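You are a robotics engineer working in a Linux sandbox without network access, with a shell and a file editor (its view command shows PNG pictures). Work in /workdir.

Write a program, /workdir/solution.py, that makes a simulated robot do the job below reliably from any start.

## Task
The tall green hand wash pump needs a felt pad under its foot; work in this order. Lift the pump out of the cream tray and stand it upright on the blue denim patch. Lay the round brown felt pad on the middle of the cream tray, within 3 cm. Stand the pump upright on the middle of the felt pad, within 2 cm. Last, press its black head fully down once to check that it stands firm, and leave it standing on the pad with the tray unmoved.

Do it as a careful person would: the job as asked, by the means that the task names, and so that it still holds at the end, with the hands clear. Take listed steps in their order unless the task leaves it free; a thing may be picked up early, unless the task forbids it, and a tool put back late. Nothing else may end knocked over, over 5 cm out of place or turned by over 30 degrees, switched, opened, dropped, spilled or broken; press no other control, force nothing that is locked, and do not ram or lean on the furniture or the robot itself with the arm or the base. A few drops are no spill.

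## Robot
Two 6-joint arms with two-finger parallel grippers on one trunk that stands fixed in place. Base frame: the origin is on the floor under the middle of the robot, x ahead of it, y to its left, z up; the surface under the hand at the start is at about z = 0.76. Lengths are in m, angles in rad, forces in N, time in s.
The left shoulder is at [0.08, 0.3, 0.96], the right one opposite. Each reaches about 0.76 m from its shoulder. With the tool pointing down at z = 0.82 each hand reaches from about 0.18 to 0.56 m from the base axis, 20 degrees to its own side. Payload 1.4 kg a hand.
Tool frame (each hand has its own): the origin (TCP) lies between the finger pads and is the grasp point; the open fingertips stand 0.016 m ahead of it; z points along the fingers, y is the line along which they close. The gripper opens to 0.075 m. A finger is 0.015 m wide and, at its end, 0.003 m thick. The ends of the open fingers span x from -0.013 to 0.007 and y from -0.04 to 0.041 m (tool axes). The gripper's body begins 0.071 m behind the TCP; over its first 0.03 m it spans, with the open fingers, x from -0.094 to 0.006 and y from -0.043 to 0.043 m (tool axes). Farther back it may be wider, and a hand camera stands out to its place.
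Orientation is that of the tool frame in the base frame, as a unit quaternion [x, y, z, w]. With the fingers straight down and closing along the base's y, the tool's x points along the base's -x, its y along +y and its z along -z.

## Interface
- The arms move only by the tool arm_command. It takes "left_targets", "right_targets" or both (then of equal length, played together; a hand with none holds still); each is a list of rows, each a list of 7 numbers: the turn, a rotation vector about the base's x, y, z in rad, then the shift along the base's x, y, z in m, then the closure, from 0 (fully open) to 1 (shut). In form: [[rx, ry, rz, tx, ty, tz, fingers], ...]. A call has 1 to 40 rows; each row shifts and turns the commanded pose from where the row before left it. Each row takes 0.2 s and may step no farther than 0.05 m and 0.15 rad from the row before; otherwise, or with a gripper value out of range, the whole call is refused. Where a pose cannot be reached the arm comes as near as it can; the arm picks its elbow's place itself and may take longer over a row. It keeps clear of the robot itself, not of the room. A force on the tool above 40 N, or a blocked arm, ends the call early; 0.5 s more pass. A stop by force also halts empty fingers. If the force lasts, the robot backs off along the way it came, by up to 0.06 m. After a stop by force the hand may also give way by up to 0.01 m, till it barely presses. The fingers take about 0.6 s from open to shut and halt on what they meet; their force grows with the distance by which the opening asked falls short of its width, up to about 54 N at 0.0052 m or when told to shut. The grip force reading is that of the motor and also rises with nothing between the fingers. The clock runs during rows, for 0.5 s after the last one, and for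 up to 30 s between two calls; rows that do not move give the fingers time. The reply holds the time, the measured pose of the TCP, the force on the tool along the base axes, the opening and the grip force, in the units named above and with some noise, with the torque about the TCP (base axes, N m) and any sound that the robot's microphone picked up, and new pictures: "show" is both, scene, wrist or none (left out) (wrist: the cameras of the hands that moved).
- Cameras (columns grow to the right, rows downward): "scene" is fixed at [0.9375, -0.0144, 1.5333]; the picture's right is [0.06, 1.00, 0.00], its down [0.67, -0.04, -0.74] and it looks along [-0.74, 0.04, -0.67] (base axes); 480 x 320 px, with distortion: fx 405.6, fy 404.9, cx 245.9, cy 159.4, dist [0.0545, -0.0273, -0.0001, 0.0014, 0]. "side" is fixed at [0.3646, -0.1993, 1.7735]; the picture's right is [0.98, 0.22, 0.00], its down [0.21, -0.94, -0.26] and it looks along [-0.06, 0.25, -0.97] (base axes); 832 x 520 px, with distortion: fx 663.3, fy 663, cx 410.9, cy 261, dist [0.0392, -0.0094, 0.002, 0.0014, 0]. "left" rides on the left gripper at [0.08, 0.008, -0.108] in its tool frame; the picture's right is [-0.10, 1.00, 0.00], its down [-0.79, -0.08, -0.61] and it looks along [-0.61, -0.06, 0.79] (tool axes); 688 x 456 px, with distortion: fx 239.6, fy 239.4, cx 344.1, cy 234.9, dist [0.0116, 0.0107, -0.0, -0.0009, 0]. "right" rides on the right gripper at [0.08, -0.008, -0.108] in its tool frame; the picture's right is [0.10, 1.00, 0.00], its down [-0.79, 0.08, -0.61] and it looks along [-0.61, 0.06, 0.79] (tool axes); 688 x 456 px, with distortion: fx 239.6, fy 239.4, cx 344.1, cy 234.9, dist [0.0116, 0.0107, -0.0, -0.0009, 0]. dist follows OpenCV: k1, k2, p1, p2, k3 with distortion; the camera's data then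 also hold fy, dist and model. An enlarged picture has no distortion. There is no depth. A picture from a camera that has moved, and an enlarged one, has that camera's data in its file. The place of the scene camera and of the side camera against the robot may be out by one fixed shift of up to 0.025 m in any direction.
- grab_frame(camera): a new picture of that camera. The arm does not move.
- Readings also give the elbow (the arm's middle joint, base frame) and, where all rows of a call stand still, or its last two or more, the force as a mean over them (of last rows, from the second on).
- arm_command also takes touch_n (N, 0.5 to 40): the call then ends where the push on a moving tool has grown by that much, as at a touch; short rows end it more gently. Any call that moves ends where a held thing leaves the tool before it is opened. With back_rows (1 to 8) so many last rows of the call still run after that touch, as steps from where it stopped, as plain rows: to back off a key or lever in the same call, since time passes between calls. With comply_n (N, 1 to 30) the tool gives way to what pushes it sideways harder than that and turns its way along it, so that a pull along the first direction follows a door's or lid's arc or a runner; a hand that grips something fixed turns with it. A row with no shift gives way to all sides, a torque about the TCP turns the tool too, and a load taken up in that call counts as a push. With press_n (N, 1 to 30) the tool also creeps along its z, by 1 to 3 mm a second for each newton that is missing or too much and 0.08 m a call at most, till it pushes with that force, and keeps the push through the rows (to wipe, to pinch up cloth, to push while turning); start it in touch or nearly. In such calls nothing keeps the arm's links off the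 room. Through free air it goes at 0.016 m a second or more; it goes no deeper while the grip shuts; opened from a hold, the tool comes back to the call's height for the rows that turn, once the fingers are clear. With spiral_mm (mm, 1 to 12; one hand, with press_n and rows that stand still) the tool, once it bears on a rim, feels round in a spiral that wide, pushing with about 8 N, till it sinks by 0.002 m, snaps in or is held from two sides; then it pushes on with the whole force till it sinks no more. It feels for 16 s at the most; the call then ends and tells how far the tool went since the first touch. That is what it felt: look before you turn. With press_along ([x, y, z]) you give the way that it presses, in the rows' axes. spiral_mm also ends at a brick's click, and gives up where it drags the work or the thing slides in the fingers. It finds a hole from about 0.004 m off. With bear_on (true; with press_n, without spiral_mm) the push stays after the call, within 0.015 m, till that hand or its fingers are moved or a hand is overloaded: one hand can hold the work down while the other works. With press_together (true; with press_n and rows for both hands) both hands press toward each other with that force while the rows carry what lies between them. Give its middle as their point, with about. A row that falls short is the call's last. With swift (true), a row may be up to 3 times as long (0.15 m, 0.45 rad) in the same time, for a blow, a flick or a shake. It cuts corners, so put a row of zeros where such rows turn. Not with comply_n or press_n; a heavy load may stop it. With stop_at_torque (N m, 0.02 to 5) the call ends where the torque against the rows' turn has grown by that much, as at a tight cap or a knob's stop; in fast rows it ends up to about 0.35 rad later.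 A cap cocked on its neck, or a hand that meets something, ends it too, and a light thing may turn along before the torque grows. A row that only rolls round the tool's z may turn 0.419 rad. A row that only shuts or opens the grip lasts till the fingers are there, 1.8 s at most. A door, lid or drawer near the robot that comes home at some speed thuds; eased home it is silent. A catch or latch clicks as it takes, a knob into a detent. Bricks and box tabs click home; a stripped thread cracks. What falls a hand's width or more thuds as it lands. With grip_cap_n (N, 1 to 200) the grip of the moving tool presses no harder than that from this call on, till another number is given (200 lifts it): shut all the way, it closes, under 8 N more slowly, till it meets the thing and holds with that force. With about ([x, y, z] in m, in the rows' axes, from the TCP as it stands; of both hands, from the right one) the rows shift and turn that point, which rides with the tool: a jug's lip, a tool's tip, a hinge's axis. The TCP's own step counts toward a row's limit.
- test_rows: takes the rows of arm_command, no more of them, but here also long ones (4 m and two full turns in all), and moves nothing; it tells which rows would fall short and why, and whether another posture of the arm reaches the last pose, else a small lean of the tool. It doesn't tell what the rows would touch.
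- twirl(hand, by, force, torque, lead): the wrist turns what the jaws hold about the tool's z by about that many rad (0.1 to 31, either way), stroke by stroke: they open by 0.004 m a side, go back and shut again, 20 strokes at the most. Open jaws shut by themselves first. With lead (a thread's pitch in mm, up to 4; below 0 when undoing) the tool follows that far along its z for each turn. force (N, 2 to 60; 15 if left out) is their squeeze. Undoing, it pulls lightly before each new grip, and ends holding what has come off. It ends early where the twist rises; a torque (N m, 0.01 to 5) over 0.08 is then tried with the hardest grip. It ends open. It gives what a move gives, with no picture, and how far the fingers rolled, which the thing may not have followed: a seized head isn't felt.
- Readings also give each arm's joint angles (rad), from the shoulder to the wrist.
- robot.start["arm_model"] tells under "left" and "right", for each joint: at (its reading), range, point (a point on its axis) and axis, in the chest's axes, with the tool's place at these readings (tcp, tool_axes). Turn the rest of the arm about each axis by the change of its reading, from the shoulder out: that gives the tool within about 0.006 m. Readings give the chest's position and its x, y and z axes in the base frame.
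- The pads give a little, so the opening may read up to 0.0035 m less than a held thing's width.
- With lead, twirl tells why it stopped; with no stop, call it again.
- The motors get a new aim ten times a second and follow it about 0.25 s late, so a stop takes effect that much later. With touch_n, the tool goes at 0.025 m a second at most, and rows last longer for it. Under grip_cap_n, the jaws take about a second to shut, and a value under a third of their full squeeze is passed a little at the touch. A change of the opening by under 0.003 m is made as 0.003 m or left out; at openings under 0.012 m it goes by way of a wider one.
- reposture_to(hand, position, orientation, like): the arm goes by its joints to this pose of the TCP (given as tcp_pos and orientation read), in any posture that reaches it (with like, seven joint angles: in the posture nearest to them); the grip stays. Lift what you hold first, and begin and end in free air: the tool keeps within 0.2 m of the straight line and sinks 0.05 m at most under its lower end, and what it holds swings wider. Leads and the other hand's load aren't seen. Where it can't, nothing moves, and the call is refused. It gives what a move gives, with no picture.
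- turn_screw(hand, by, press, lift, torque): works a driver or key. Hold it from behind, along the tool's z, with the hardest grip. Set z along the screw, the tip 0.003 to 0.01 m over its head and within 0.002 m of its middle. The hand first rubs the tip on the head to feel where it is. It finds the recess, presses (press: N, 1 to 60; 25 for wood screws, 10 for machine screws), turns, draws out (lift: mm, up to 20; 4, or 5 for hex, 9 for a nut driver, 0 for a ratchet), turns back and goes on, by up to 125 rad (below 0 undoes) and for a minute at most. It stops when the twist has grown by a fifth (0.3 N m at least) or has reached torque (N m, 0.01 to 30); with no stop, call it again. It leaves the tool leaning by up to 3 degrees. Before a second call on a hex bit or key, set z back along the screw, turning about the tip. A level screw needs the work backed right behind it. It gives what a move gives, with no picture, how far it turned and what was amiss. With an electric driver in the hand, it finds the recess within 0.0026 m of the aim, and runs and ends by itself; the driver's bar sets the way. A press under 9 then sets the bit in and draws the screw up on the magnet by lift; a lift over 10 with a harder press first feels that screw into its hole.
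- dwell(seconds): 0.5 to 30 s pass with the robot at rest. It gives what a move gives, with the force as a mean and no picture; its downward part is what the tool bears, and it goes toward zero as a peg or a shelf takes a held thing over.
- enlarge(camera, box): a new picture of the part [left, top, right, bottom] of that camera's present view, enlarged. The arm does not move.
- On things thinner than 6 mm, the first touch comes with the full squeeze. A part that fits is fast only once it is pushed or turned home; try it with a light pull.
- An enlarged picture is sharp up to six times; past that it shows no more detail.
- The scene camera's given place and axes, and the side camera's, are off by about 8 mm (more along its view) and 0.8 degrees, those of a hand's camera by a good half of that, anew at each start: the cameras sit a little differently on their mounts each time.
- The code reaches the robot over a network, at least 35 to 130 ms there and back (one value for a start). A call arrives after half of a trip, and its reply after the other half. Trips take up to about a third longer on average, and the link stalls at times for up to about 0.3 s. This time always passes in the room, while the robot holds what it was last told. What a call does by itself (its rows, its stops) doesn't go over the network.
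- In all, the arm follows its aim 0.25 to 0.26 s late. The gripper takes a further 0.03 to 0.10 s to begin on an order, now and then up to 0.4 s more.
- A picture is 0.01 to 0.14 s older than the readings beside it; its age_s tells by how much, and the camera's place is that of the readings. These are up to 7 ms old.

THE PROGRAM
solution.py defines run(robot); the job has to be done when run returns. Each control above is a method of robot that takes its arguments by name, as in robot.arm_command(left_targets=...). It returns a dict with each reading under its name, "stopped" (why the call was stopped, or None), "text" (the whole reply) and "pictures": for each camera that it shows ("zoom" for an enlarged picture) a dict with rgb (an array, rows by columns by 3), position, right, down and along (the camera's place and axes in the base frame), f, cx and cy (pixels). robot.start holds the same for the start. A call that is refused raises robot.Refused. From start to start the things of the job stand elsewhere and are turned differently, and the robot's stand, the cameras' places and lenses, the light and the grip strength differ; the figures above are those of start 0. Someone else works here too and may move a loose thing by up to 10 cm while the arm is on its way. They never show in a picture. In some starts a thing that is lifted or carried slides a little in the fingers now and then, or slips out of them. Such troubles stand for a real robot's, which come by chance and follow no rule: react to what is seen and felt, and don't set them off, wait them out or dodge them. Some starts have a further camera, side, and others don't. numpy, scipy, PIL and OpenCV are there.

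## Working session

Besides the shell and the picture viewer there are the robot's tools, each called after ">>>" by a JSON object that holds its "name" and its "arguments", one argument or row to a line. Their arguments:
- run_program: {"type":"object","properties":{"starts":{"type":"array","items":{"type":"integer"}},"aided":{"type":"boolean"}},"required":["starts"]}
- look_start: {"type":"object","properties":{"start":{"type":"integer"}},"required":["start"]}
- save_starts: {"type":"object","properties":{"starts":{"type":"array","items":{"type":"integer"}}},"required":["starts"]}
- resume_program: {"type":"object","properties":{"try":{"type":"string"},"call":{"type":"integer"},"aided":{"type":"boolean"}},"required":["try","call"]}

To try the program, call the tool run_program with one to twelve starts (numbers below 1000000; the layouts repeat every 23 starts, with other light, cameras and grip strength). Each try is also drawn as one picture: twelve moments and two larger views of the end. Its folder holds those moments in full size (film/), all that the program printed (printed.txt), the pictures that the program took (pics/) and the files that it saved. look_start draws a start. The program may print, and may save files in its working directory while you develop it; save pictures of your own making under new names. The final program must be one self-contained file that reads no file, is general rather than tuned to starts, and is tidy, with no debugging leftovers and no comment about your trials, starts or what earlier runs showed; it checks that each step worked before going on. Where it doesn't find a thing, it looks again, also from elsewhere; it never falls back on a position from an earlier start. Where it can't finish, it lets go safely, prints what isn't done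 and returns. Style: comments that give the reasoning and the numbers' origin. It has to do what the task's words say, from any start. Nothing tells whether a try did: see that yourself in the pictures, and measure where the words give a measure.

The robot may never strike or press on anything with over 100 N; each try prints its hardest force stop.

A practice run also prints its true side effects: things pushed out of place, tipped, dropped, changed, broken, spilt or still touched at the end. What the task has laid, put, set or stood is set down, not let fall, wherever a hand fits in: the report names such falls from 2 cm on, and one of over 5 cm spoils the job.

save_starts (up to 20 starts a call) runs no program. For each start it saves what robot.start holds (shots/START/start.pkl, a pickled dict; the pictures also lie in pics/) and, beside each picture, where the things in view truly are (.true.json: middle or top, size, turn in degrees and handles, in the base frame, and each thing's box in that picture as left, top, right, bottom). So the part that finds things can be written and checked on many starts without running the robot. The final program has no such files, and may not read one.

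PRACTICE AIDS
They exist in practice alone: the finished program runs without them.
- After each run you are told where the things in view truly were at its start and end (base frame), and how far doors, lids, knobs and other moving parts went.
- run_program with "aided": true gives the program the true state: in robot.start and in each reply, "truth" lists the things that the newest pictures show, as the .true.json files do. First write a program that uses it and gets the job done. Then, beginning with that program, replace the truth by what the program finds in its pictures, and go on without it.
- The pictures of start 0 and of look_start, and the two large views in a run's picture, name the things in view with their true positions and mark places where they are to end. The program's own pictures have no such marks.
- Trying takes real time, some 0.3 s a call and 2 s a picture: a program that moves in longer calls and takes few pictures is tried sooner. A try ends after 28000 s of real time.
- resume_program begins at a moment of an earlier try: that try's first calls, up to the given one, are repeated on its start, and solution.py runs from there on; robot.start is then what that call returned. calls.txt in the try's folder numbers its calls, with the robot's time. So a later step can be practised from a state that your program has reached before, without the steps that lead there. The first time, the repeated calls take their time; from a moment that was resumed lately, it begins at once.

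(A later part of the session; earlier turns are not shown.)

>>> {"name": "run_program", "arguments": {
  "starts": [3017,3018,3019,3020,3021,3022,3023]
}}

```text
start 3017: the program ran to its end; ended at 289 s after 268 calls; force stops 0; side effects: none; picture: runs/047_start3017/film.png
truly, at the start (base frame, m): hand wash pump middle [0.485, 0.05, 0.84], turned 90.0 degrees; denim patch middle [0.482, -0.218, 0.763], its own corners [[0.569, -0.27, 0.763], [0.555, -0.153, 0.765], [0.398, -0.168, 0.763], [0.412, -0.285, 0.763]], 100% lying open; felt pad middle [0.467, 0.201, 0.762], turned 74.0 degrees; guest tray middle [0.485, 0.05, 0.777], turned 90.0 degrees; hand wash pump head middle [0.492, 0.05, 0.939], slid to -0.0 (shut 0.0, open 0.013); red wool cake middle [0.456, 0.4, 0.79], turned -90.0 degrees; sewing machine sew key middle [0.636, -0.398, 0.925], slid to -0.0 (shut 0.0, open 0.002); wool winder crank middle [0.529, 0.56, 0.829], turned to 0.0 degrees (shut 0.0, open 180.0); wool winder spindle middle [0.586, 0.56, 0.873], turned to 0.0 degrees (shut 0.0, open 90.0); white bobbin middle [0.736, -0.22, 0.766], turned 90.0 degrees; blue thread spool middle [0.716, -0.14, 0.781], turned 90.0 degrees; sewing machine middle [0.676, -0.53, 0.899], turned -90.0 degrees; brass thimble middle [0.676, -0.06, 0.771], turned 90.0 degrees; button press ram middle [0.751, 0.129, 0.937], slid to 0.0 (shut 0.0, open 0.076); button press lever middle [0.679, 0.098, 1.082], turned to 0.0 degrees (shut 0.0, open 66.0); bare steel bobbin middle [0.786, -0.26, 0.766], turned 90.0 degrees
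truly, at the end (base frame, m): hand wash pump middle [0.485, 0.065, 0.844], turned 97.0 degrees; denim patch middle [0.482, -0.218, 0.763], its own corners [[0.569, -0.27, 0.763], [0.555, -0.153, 0.765], [0.398, -0.168, 0.763], [0.412, -0.285, 0.763]], 100% lying open; felt pad middle [0.483, 0.064, 0.766], turned 127.0 degrees; guest tray middle [0.486, 0.05, 0.777], turned 90.0 degrees; hand wash pump head middle [0.492, 0.066, 0.943], slid to -0.0 (shut 0.0, open 0.013); red wool cake middle [0.456, 0.4, 0.79], turned -90.0 degrees; button press lever middle [0.679, 0.098, 1.082], turned to 0.0 degrees (shut 0.0, open 66.0); brass thimble middle [0.676, -0.06, 0.771], turned 90.0 degrees; blue thread spool middle [0.716, -0.14, 0.781], turned 90.0 degrees; button press ram middle [0.751, 0.129, 0.937], slid to 0.0 (shut 0.0, open 0.076)
truly, parts that move: hand wash pump head slides from 0 (shut) to 13 (open) mm: -0 at the start, -0 to 13 on the way, -0 at the end; sewing machine sew key slides from 0 (shut) to 2 (open) mm: -0 at the start, -0 to -0 on the way, -0 at the end; wool winder crank turns from 0 (shut) to 180 (open) degrees: 0 at the start, 0 to 0 on the way, 0 at the end; wool winder spindle turns from 0 (shut) to 90 (open) degrees: 0 at the start, 0 to 0 on the way, 0 at the end; button press ram slides from 0 (shut) to 76 (open) mm: 0 at the start, 0 to 0 on the way, 0 at the end; button press lever turns from 0 (shut) to 66 (open) degrees: 0 at the start, 0 to 0 on the way, 0 at the end; sewing machine switch turns from -7 (shut) to 7 (open) degrees: -7 at the start, -7 to -7 on the way, -7 at the end; bobbin winder switch turns from -7 (shut) to 7 (open) degrees: -7 at the start, -7 to -7 on the way, -7 at the end
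Finished.

start 3018: the program ran to its end; ended at 189 s after 168 calls; force stops 0; side effects: none; picture: runs/047_start3018/film.png
truly, at the start (base frame, m): hand wash pump middle [0.485, 0.05, 0.84], turned 90.0 degrees; denim patch middle [0.482, -0.218, 0.763], its own corners [[0.569, -0.27, 0.763], [0.555, -0.153, 0.765], [0.398, -0.168, 0.763], [0.412, -0.285, 0.763]], 100% lying open; felt pad middle [0.5, 0.219, 0.762], turned -129.0 degrees; guest tray middle [0.485, 0.05, 0.777], turned 90.0 degrees; hand wash pump head middle [0.492, 0.05, 0.939], slid to -0.0 (shut 0.0, open 0.013); red wool cake middle [0.456, 0.4, 0.79], turned -90.0 degrees; sewing machine sew key middle [0.636, -0.398, 0.925], slid to -0.0 (shut 0.0, open 0.002); sewing machine needle bar middle [0.664, -0.398, 0.88], slid to 0.0003 (shut 0.0, open 0.015); sewing machine foot lifter middle [0.676, -0.353, 0.943], turned to 40.0 degrees (shut 0.0, open 40.0); wool winder crank middle [0.529, 0.56, 0.829], turned to 0.0 degrees (shut 0.0, open 180.0); sewing machine presser foot middle [0.678, -0.398, 0.852], slid to 0.016 (shut 0.0, open 0.016); wool winder spindle middle [0.586, 0.56, 0.873], turned to 0.0 degrees (shut 0.0, open 90.0); white bobbin middle [0.736, -0.22, 0.766], turned 90.0 degrees; blue thread spool middle [0.716, -0.14, 0.781], turned 90.0 degrees; sewing machine middle [0.676, -0.53, 0.899], turned -90.0 degrees; brass thimble middle [0.676, -0.06, 0.771], turned 90.0 degrees
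truly, at the end (base frame, m): hand wash pump middle [0.485, 0.06, 0.844], turned 94.0 degrees; denim patch middle [0.482, -0.218, 0.763], its own corners [[0.569, -0.27, 0.763], [0.555, -0.153, 0.765], [0.398, -0.168, 0.763], [0.412, -0.285, 0.763]], 100% lying open; felt pad middle [0.485, 0.057, 0.766], turned -131.0 degrees; guest tray middle [0.485, 0.05, 0.777], turned 90.0 degrees; hand wash pump head middle [0.492, 0.061, 0.943], slid to -0.0 (shut 0.0, open 0.013); red wool cake middle [0.456, 0.4, 0.79], turned -90.0 degrees; button press lever middle [0.679, 0.098, 1.082], turned to 0.0 degrees (shut 0.0, open 66.0); brass thimble middle [0.676, -0.06, 0.771], turned 90.0 degrees; blue thread spool middle [0.716, -0.14, 0.781], turned 90.0 degrees; button press ram middle [0.751, 0.129, 0.937], slid to 0.0 (shut 0.0, open 0.076); sewing machine foot lifter middle [0.676, -0.353, 0.943], turned to 40.0 degrees (shut 0.0, open 40.0)
truly, parts that move: hand wash pump head slides from 0 (shut) to 13 (open) mm: -0 at the start, -0 to 13 on the way, -0 at the end; sewing machine sew key slides from 0 (shut) to 2 (open) mm: -0 at the start, -0 to -0 on the way, -0 at the end; sewing machine needle bar slides from 0 (shut) to 15 (open) mm: 0.3 at the start, 0.3 to 0.3 on the way, 0.3 at the end; sewing machine foot lifter turns from 0 (shut) to 40 (open) degrees: 40 at the start, 40 to 40 on the way, 40 at the end; wool winder crank turns from 0 (shut) to 180 (open) degrees: 0 at the start, 0 to 0 on the way, 0 at the end; sewing machine presser foot slides from 0 (shut) to 16 (open) mm: 16 at the start, 16 to 16 on the way, 16 at the end; wool winder spindle turns from 0 (shut) to 90 (open) degrees: 0 at the start, 0 to 0 on the way, 0 at the end; button press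 lever turns from 0 (shut) to 66 (open) degrees: 0 at the start, 0 to 0 on the way, 0 at the end
Finished.

start 3019: the program ran to its end; ended at 259 s after 238 calls; force stops 0; side effects: none; picture: runs/047_start3019/film.png
truly, at the start (base frame, m): hand wash pump middle [0.535, 0.05, 0.84], turned 90.0 degrees; denim patch middle [0.532, -0.218, 0.763], its own corners [[0.619, -0.27, 0.763], [0.605, -0.153, 0.765], [0.448, -0.168, 0.763], [0.462, -0.285, 0.763]], 100% lying open; felt pad middle [0.437, 0.263, 0.762], turned 77.0 degrees; guest tray middle [0.535, 0.05, 0.777], turned 90.0 degrees; hand wash pump head middle [0.542, 0.05, 0.939], slid to -0.0 (shut 0.0, open 0.013); red wool cake middle [0.506, 0.4, 0.79], turned -90.0 degrees; sewing machine sew key middle [0.686, -0.398, 0.925], slid to -0.0 (shut 0.0, open 0.002); wool winder crank middle [0.579, 0.56, 0.829], turned to 0.0 degrees (shut 0.0, open 180.0); sewing machine foot lifter middle [0.726, -0.353, 0.943], turned to 40.0 degrees (shut 0.0, open 40.0); sewing machine presser foot middle [0.728, -0.398, 0.852], slid to 0.016 (shut 0.0, open 0.016); wool winder spindle middle [0.636, 0.56, 0.873], turned to 0.0 degrees (shut 0.0, open 90.0); white bobbin middle [0.786, -0.22, 0.766], turned 90.0 degrees; sewing machine middle [0.726, -0.53, 0.899], turned -90.0 degrees; blue thread spool middle [0.766, -0.14, 0.781], turned 90.0 degrees; brass thimble middle [0.726, -0.06, 0.771], turned 90.0 degrees; button press lever middle [0.729, 0.098, 1.082], turned to 0.0 degrees (shut 0.0, open 66.0)
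truly, at the end (base frame, m): hand wash pump middle [0.527, 0.051, 0.844], turned 91.0 degrees; denim patch middle [0.532, -0.218, 0.763], its own corners [[0.619, -0.27, 0.763], [0.605, -0.153, 0.765], [0.448, -0.168, 0.763], [0.462, -0.285, 0.763]], 100% lying open; felt pad middle [0.527, 0.05, 0.766], turned 54.0 degrees; guest tray middle [0.535, 0.05, 0.777], turned 90.0 degrees; hand wash pump head middle [0.534, 0.051, 0.943], slid to -0.0 (shut 0.0, open 0.013); red wool cake middle [0.506, 0.4, 0.79], turned -90.0 degrees; button press lever middle [0.729, 0.098, 1.082], turned to 0.0 degrees (shut 0.0, open 66.0); brass thimble middle [0.726, -0.06, 0.771], turned 90.0 degrees; button press ram middle [0.801, 0.129, 0.937], slid to 0.0 (shut 0.0, open 0.076); blue thread spool middle [0.766, -0.14, 0.781], turned 90.0 degrees
truly, parts that move: hand wash pump head slides from 0 (shut) to 13 (open) mm: -0 at the start, -0 to 13 on the way, -0 at the end; sewing machine sew key slides from 0 (shut) to 2 (open) mm: -0 at the start, -0 to -0 on the way, -0 at the end; wool winder crank turns from 0 (shut) to 180 (open) degrees: 0 at the start, 0 to 0 on the way, 0 at the end; sewing machine foot lifter turns from 0 (shut) to 40 (open) degrees: 40 at the start, 40 to 40 on the way, 40 at the end; sewing machine presser foot slides from 0 (shut) to 16 (open) mm: 16 at the start, 16 to 16 on the way, 16 at the end; wool winder spindle turns from 0 (shut) to 90 (open) degrees: 0 at the start, 0 to 0 on the way, 0 at the end; button press lever turns from 0 (shut) to 66 (open) degrees: 0 at the start, 0 to 0 on the way, 0 at the end; button press ram slides from 0 (shut) to 76 (open) mm: 0 at the start, 0 to 0 on the way, 0 at the end
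Finished.

start 3020: the program ran to its end; ended at 191 s after 174 calls; force stops 0; side effects: none; picture: runs/047_start3020/film.png
truly, at the start (base frame, m): hand wash pump middle [0.485, 0.05, 0.84], turned 90.0 degrees; denim patch middle [0.482, -0.218, 0.763], its own corners [[0.569, -0.27, 0.763], [0.555, -0.153, 0.765], [0.398, -0.168, 0.763], [0.412, -0.285, 0.763]], 100% lying open; felt pad middle [0.4, 0.27, 0.762], turned -106.0 degrees; guest tray middle [0.485, 0.05, 0.777], turned 90.0 degrees; hand wash pump head middle [0.492, 0.05, 0.939], slid to -0.0 (shut 0.0, open 0.013); red wool cake middle [0.456, 0.4, 0.79], turned -90.0 degrees; sewing machine sew key middle [0.636, -0.398, 0.925], slid to -0.0 (shut 0.0, open 0.002); sewing machine foot lifter middle [0.676, -0.353, 0.943], turned to 40.0 degrees (shut 0.0, open 40.0); wool winder crank middle [0.529, 0.56, 0.829], turned to 0.0 degrees (shut 0.0, open 180.0); sewing machine presser foot middle [0.678, -0.398, 0.852], slid to 0.016 (shut 0.0, open 0.016); wool winder spindle middle [0.586, 0.56, 0.873], turned to 0.0 degrees (shut 0.0, open 90.0); white bobbin middle [0.736, -0.22, 0.766], turned 90.0 degrees; blue thread spool middle [0.716, -0.14, 0.781], turned 90.0 degrees; sewing machine middle [0.676, -0.53, 0.899], turned -90.0 degrees; brass thimble middle [0.676, -0.06, 0.771], turned 90.0 degrees; button press ram middle [0.751, 0.129, 0.937], slid to 0.0 (shut 0.0, open 0.076)
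truly, at the end (base frame, m): hand wash pump middle [0.486, 0.063, 0.844], turned 96.0 degrees; denim patch middle [0.482, -0.218, 0.763], its own corners [[0.569, -0.27, 0.763], [0.555, -0.153, 0.765], [0.398, -0.168, 0.763], [0.412, -0.285, 0.763]], 100% lying open; felt pad middle [0.487, 0.062, 0.766], turned -131.0 degrees; guest tray middle [0.485, 0.05, 0.777], turned 90.0 degrees; hand wash pump head middle [0.493, 0.064, 0.943], slid to -0.0 (shut 0.0, open 0.013); red wool cake middle [0.456, 0.4, 0.79], turned -90.0 degrees; button press lever middle [0.679, 0.098, 1.082], turned to 0.0 degrees (shut 0.0, open 66.0); brass thimble middle [0.676, -0.06, 0.771], turned 90.0 degrees; blue thread spool middle [0.716, -0.14, 0.781], turned 90.0 degrees; button press ram middle [0.751, 0.129, 0.937], slid to 0.0 (shut 0.0, open 0.076); sewing machine foot lifter middle [0.676, -0.353, 0.943], turned to 40.0 degrees (shut 0.0, open 40.0)
truly, parts that move: hand wash pump head slides from 0 (shut) to 13 (open) mm: -0 at the start, -0 to 13 on the way, -0 at the end; sewing machine sew key slides from 0 (shut) to 2 (open) mm: -0 at the start, -0 to -0 on the way, -0 at the end; sewing machine foot lifter turns from 0 (shut) to 40 (open) degrees: 40 at the start, 40 to 40 on the way, 40 at the end; wool winder crank turns from 0 (shut) to 180 (open) degrees: 0 at the start, 0 to 0 on the way, 0 at the end; sewing machine presser foot slides from 0 (shut) to 16 (open) mm: 16 at the start, 16 to 16 on the way, 16 at the end; wool winder spindle turns from 0 (shut) to 90 (open) degrees: 0 at the start, 0 to 0 on the way, 0 at the end; button press ram slides from 0 (shut) to 76 (open) mm: 0 at the start, 0 to 0 on the way, 0 at the end; button press lever turns from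 0 (shut) to 66 (open) degrees: 0 at the start, 0 to 0 on the way, 0 at the end
Finished.

start 3021: the program ran to its end; ended at 229 s after 207 calls; force stops 0; side effects: none; picture: runs/047_start3021/film.png
truly, at the start (base frame, m): hand wash pump middle [0.485, 0.1, 0.84], turned 90.0 degrees; denim patch middle [0.482, -0.168, 0.763], its own corners [[0.569, -0.22, 0.763], [0.555, -0.103, 0.765], [0.398, -0.118, 0.763], [0.412, -0.235, 0.763]], 100% lying open; felt pad middle [0.441, 0.301, 0.762], turned 150.0 degrees; guest tray middle [0.485, 0.1, 0.777], turned 90.0 degrees; hand wash pump head middle [0.492, 0.1, 0.939], slid to -0.0 (shut 0.0, open 0.013); red wool cake middle [0.456, 0.45, 0.79], turned -90.0 degrees; sewing machine presser foot middle [0.678, -0.348, 0.852], slid to 0.016 (shut 0.0, open 0.016); wool winder crank middle [0.529, 0.61, 0.829], turned to 0.0 degrees (shut 0.0, open 180.0); sewing machine middle [0.676, -0.48, 0.899], turned -90.0 degrees; wool winder spindle middle [0.586, 0.61, 0.873], turned to 0.0 degrees (shut 0.0, open 90.0); button press lever middle [0.679, 0.148, 1.082], turned to 0.0 degrees (shut 0.0, open 66.0); button press ram middle [0.751, 0.179, 0.937], slid to 0.0 (shut 0.0, open 0.076); white thread spool middle [0.676, -0.49, 1.049], turned 90.0 degrees; white bobbin middle [0.736, -0.17, 0.766], turned 90.0 degrees; sewing machine switch middle [0.618, -0.62, 0.85], turned to -7.0 degrees (shut -7.0, open 7.0); blue thread spool middle [0.716, -0.09, 0.781], turned 90.0 degrees
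truly, at the end (base frame, m): hand wash pump middle [0.488, 0.108, 0.844], turned 98.0 degrees; denim patch middle [0.482, -0.168, 0.763], its own corners [[0.569, -0.22, 0.763], [0.555, -0.103, 0.765], [0.398, -0.118, 0.763], [0.412, -0.235, 0.763]], 100% lying open; guest tray middle [0.485, 0.1, 0.777], turned 90.0 degrees; hand wash pump head middle [0.495, 0.109, 0.943], slid to -0.0 (shut 0.0, open 0.013); red wool cake middle [0.456, 0.45, 0.79], turned -90.0 degrees; brass thimble middle [0.676, -0.01, 0.771], turned 90.0 degrees; button press lever middle [0.679, 0.148, 1.082], turned to 0.0 degrees (shut 0.0, open 66.0); blue thread spool middle [0.716, -0.09, 0.781], turned 90.0 degrees; sewing machine foot lifter middle [0.676, -0.303, 0.943], turned to 40.0 degrees (shut 0.0, open 40.0); sewing machine sew key middle [0.636, -0.348, 0.925], slid to -0.0 (shut 0.0, open 0.002); button press ram middle [0.751, 0.179, 0.937], slid to 0.0 (shut 0.0, open 0.076)
truly, parts that move: hand wash pump head slides from 0 (shut) to 13 (open) mm: -0 at the start, -0 to 13 on the way, -0 at the end; sewing machine presser foot slides from 0 (shut) to 16 (open) mm: 16 at the start, 16 to 16 on the way, 16 at the end; wool winder crank turns from 0 (shut) to 180 (open) degrees: 0 at the start, 0 to 0 on the way, 0 at the end; wool winder spindle turns from 0 (shut) to 90 (open) degrees: 0 at the start, 0 to 0 on the way, 0 at the end; button press lever turns from 0 (shut) to 66 (open) degrees: 0 at the start, 0 to 0 on the way, 0 at the end; button press ram slides from 0 (shut) to 76 (open) mm: 0 at the start, 0 to 0 on the way, 0 at the end; sewing machine switch turns from -7 (shut) to 7 (open) degrees: -7 at the start, -7 to -7 on the way, -7 at the end; sewing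 machine foot lifter turns from 0 (shut) to 40 (open) degrees: 40 at the start, 40 to 40 on the way, 40 at the end
Finished.

start 3022: the program ran to its end; ended at 234 s after 202 calls; force stops 0; side effects: none; picture: runs/047_start3022/film.png
truly, at the start (base frame, m): hand wash pump middle [0.485, 0.05, 0.84], turned 90.0 degrees; denim patch middle [0.482, -0.218, 0.763], its own corners [[0.569, -0.27, 0.763], [0.555, -0.153, 0.765], [0.398, -0.168, 0.763], [0.412, -0.285, 0.763]], 100% lying open; felt pad middle [0.561, 0.25, 0.762], turned 0.0 degrees; guest tray middle [0.485, 0.05, 0.777], turned 90.0 degrees; hand wash pump head middle [0.492, 0.05, 0.939], slid to -0.0 (shut 0.0, open 0.013); red wool cake middle [0.456, 0.4, 0.79], turned -90.0 degrees; sewing machine sew key middle [0.636, -0.398, 0.925], slid to -0.0 (shut 0.0, open 0.002); sewing machine foot lifter middle [0.676, -0.353, 0.943], turned to 40.0 degrees (shut 0.0, open 40.0); sewing machine presser foot middle [0.678, -0.398, 0.852], slid to 0.016 (shut 0.0, open 0.016); wool winder crank middle [0.529, 0.56, 0.829], turned to 0.0 degrees (shut 0.0, open 180.0); wool winder spindle middle [0.586, 0.56, 0.873], turned to 0.0 degrees (shut 0.0, open 90.0); white bobbin middle [0.736, -0.22, 0.766], turned 90.0 degrees; blue thread spool middle [0.716, -0.14, 0.781], turned 90.0 degrees; sewing machine middle [0.676, -0.53, 0.899], turned -90.0 degrees; brass thimble middle [0.676, -0.06, 0.771], turned 90.0 degrees; button press ram middle [0.751, 0.129, 0.937], slid to 0.0 (shut 0.0, open 0.076)
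truly, at the end (base frame, m): hand wash pump middle [0.484, 0.061, 0.844], turned 115.0 degrees; denim patch middle [0.482, -0.218, 0.763], its own corners [[0.569, -0.27, 0.763], [0.555, -0.153, 0.765], [0.398, -0.168, 0.763], [0.412, -0.285, 0.763]], 100% lying open; felt pad middle [0.484, 0.059, 0.766], turned -14.0 degrees; guest tray middle [0.485, 0.05, 0.777], turned 90.0 degrees; hand wash pump head middle [0.49, 0.064, 0.943], slid to -0.0 (shut 0.0, open 0.013); red wool cake middle [0.456, 0.4, 0.79], turned -90.0 degrees; button press lever middle [0.679, 0.098, 1.082], turned to 0.0 degrees (shut 0.0, open 66.0); brass thimble middle [0.676, -0.06, 0.771], turned 90.0 degrees; blue thread spool middle [0.716, -0.14, 0.781], turned 90.0 degrees; button press ram middle [0.751, 0.129, 0.937], slid to 0.0 (shut 0.0, open 0.076); sewing machine foot lifter middle [0.676, -0.353, 0.943], turned to 40.0 degrees (shut 0.0, open 40.0)
truly, parts that move: hand wash pump head slides from 0 (shut) to 13 (open) mm: -0 at the start, -0 to 13 on the way, -0 at the end; sewing machine sew key slides from 0 (shut) to 2 (open) mm: -0 at the start, -0 to -0 on the way, -0 at the end; sewing machine foot lifter turns from 0 (shut) to 40 (open) degrees: 40 at the start, 40 to 40 on the way, 40 at the end; sewing machine presser foot slides from 0 (shut) to 16 (open) mm: 16 at the start, 16 to 16 on the way, 16 at the end; wool winder crank turns from 0 (shut) to 180 (open) degrees: 0 at the start, 0 to 0 on the way, 0 at the end; wool winder spindle turns from 0 (shut) to 90 (open) degrees: 0 at the start, 0 to 0 on the way, 0 at the end; button press ram slides from 0 (shut) to 76 (open) mm: 0 at the start, 0 to 0 on the way, 0 at the end; button press lever turns from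 0 (shut) to 66 (open) degrees: 0 at the start, 0 to 0 on the way, 0 at the end
Setback: the right arm was stopped: stopped in row 10 (right hand): the held thing left the tool; the commanded pose is now the measured one.
Finished.

start 3023: the program ran to its end; ended at 237 s after 221 calls; force stops 0; side effects: none; picture: runs/047_start3023/film.png
truly, at the start (base frame, m): hand wash pump middle [0.535, 0.1, 0.84], turned 90.0 degrees; denim patch middle [0.532, -0.168, 0.763], its own corners [[0.619, -0.22, 0.763], [0.605, -0.103, 0.765], [0.448, -0.118, 0.763], [0.462, -0.235, 0.763]], 100% lying open; felt pad middle [0.566, 0.308, 0.762], turned -9.0 degrees; guest tray middle [0.535, 0.1, 0.777], turned 90.0 degrees; hand wash pump head middle [0.542, 0.1, 0.939], slid to -0.0 (shut 0.0, open 0.013); red wool cake middle [0.506, 0.45, 0.79], turned -90.0 degrees; sewing machine sew key middle [0.686, -0.348, 0.925], slid to -0.0 (shut 0.0, open 0.002); sewing machine foot lifter middle [0.726, -0.303, 0.943], turned to 40.0 degrees (shut 0.0, open 40.0); sewing machine presser foot middle [0.728, -0.348, 0.852], slid to 0.016 (shut 0.0, open 0.016); wool winder crank middle [0.579, 0.61, 0.829], turned to 0.0 degrees (shut 0.0, open 180.0); sewing machine middle [0.726, -0.48, 0.899], turned -90.0 degrees; wool winder spindle middle [0.636, 0.61, 0.873], turned to 0.0 degrees (shut 0.0, open 90.0); button press lever middle [0.729, 0.148, 1.082], turned to 0.0 degrees (shut 0.0, open 66.0); sewing machine switch middle [0.668, -0.62, 0.85], turned to -7.0 degrees (shut -7.0, open 7.0); button press ram middle [0.801, 0.179, 0.937], slid to 0.0 (shut 0.0, open 0.076); white bobbin middle [0.786, -0.17, 0.766], turned 90.0 degrees
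truly, at the end (base frame, m): hand wash pump middle [0.534, 0.104, 0.844], turned 90.0 degrees; denim patch middle [0.532, -0.168, 0.763], its own corners [[0.619, -0.22, 0.763], [0.605, -0.103, 0.765], [0.448, -0.118, 0.763], [0.462, -0.235, 0.763]], 100% lying open; felt pad middle [0.536, 0.106, 0.766], turned -33.0 degrees; guest tray middle [0.535, 0.1, 0.777], turned 90.0 degrees; hand wash pump head middle [0.541, 0.104, 0.943], slid to -0.0 (shut 0.0, open 0.013); red wool cake middle [0.506, 0.45, 0.79], turned -90.0 degrees; button press lever middle [0.729, 0.148, 1.082], turned to 0.0 degrees (shut 0.0, open 66.0); brass thimble middle [0.726, -0.01, 0.771], turned 90.0 degrees; blue thread spool middle [0.766, -0.09, 0.781], turned 90.0 degrees; sewing machine foot lifter middle [0.726, -0.303, 0.943], turned to 40.0 degrees (shut 0.0, open 40.0); sewing machine sew key middle [0.686, -0.348, 0.925], slid to -0.0 (shut 0.0, open 0.002)
truly, parts that move: hand wash pump head slides from 0 (shut) to 13 (open) mm: -0 at the start, -0 to 13 on the way, -0 at the end; sewing machine sew key slides from 0 (shut) to 2 (open) mm: -0 at the start, -0 to -0 on the way, -0 at the end; sewing machine foot lifter turns from 0 (shut) to 40 (open) degrees: 40 at the start, 40 to 40 on the way, 40 at the end; sewing machine presser foot slides from 0 (shut) to 16 (open) mm: 16 at the start, 16 to 16 on the way, 16 at the end; wool winder crank turns from 0 (shut) to 180 (open) degrees: 0 at the start, 0 to 0 on the way, 0 at the end; wool winder spindle turns from 0 (shut) to 90 (open) degrees: 0 at the start, 0 to 0 on the way, 0 at the end; button press lever turns from 0 (shut) to 66 (open) degrees: 0 at the start, 0 to 0 on the way, 0 at the end; sewing machine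 switch turns from -7 (shut) to 7 (open) degrees: -7 at the start, -7 to -7 on the way, -7 at the end
Finished.
```

View /workdir/runs/047_start3021/film.png

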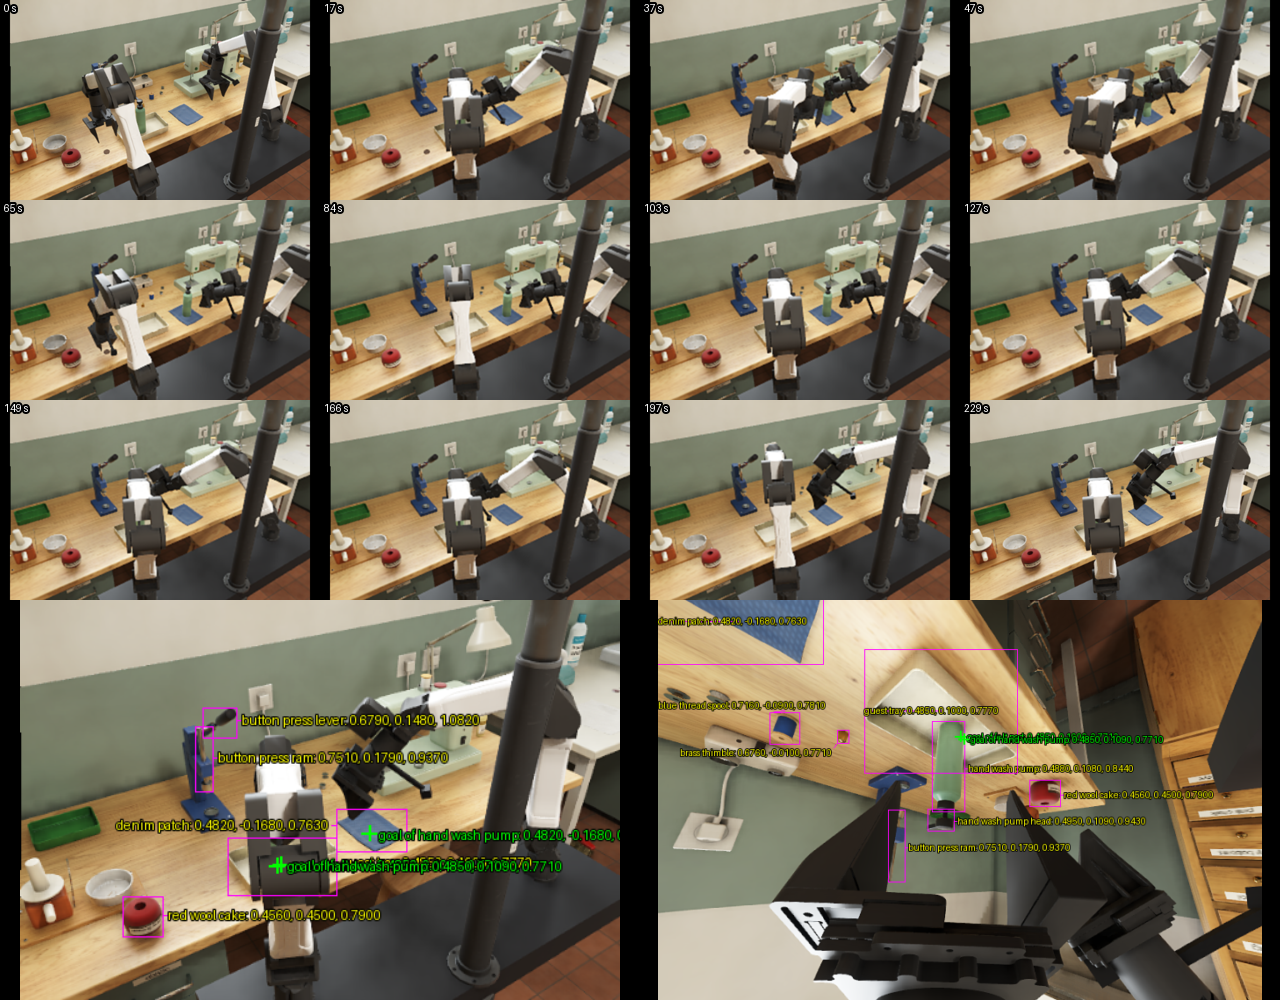

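View /workdir/runs/046_start3016/film.png

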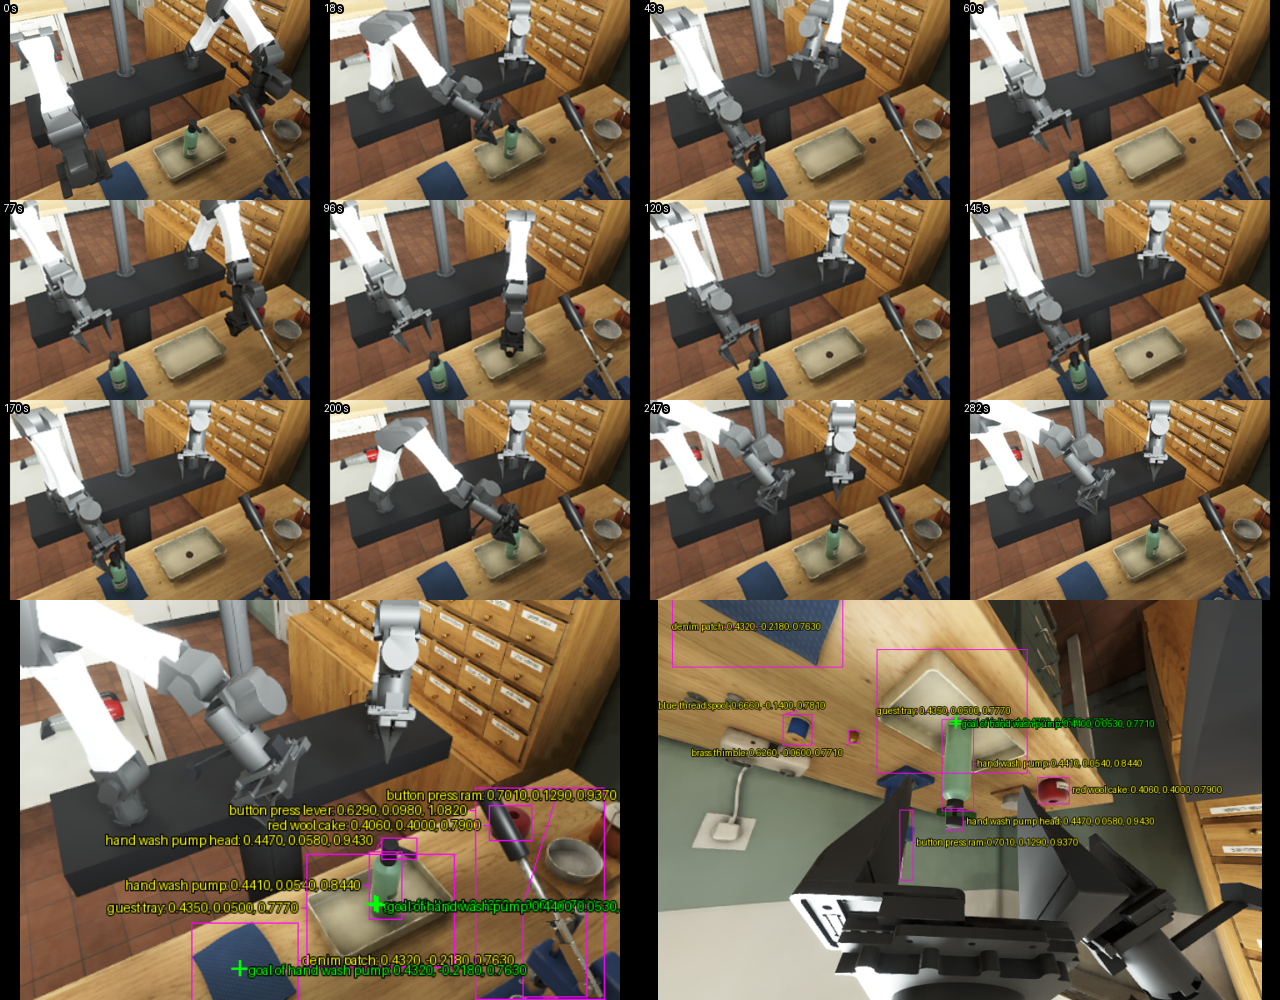

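```bash
cd /workdir && cmp solution.py runs/047_start3023/solution.py && echo "solution.py is the tested file"; grep -n -i -E "truth|open\(|pickle|debug|trial|start [0-9]|TODO|imwrite" solution.py; grep -n "print(" solution.py; awk 'length>120' solution.py; python3 -m pyflakes solution.py 2>&1 | head -5; for d in runs/04[167]_start30*; do echo "$(basename $d): $(grep -c 'right arm was stopped' $d/printed.txt) pump slips, $(grep -c 'left arm was stopped' $d/printed.txt) pad slips, $(grep -c Setback $d/printed.txt) setbacks"; done | grep -v ' 0 setbacks'
```

```text
solution.py is the tested file
124:    """One arm: what it reads, how that differs from the truth, and how to place it exactly."""
699:            trial = [copy.copy(other) for other in (*known, turned)]
700:            trial[-1].pos = pos
701:            strain = fit(view, trial, calibrate)
702:            score = sum(other.points for other in trial) - strain
703:            seen = trial[-1].support >= least and all(other.seen(view) for other in trial)
705:                best = score, trial, view.offset, view.doubt
711:    _, trial, offset, view.doubt = best
713:    for original, fitted in zip((*known, thing), trial):
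1298:                    print(f"While letting go: {setback}.")
1315:            print(f"Setback: {setback}.")
1320:                print("Not done:", "; ".join(what for _, what in steps[done:]) + ".")
1322:    print("Finished.")
python3.13: No module named pyflakes
041_start3002: 0 pump slips, 1 pad slips, 1 setbacks
041_start3005: 0 pump slips, 0 pad slips, 1 setbacks
041_start3006: 0 pump slips, 1 pad slips, 1 setbacks
041_start3007: 1 pump slips, 0 pad slips, 1 setbacks
046_start3010: 0 pump slips, 0 pad slips, 1 setbacks
046_start3014: 0 pump slips, 0 pad slips, 1 setbacks
046_start3016: 2 pump slips, 0 pad slips, 2 setbacks
047_start3022: 1 pump slips, 0 pad slips, 1 setbacks
```

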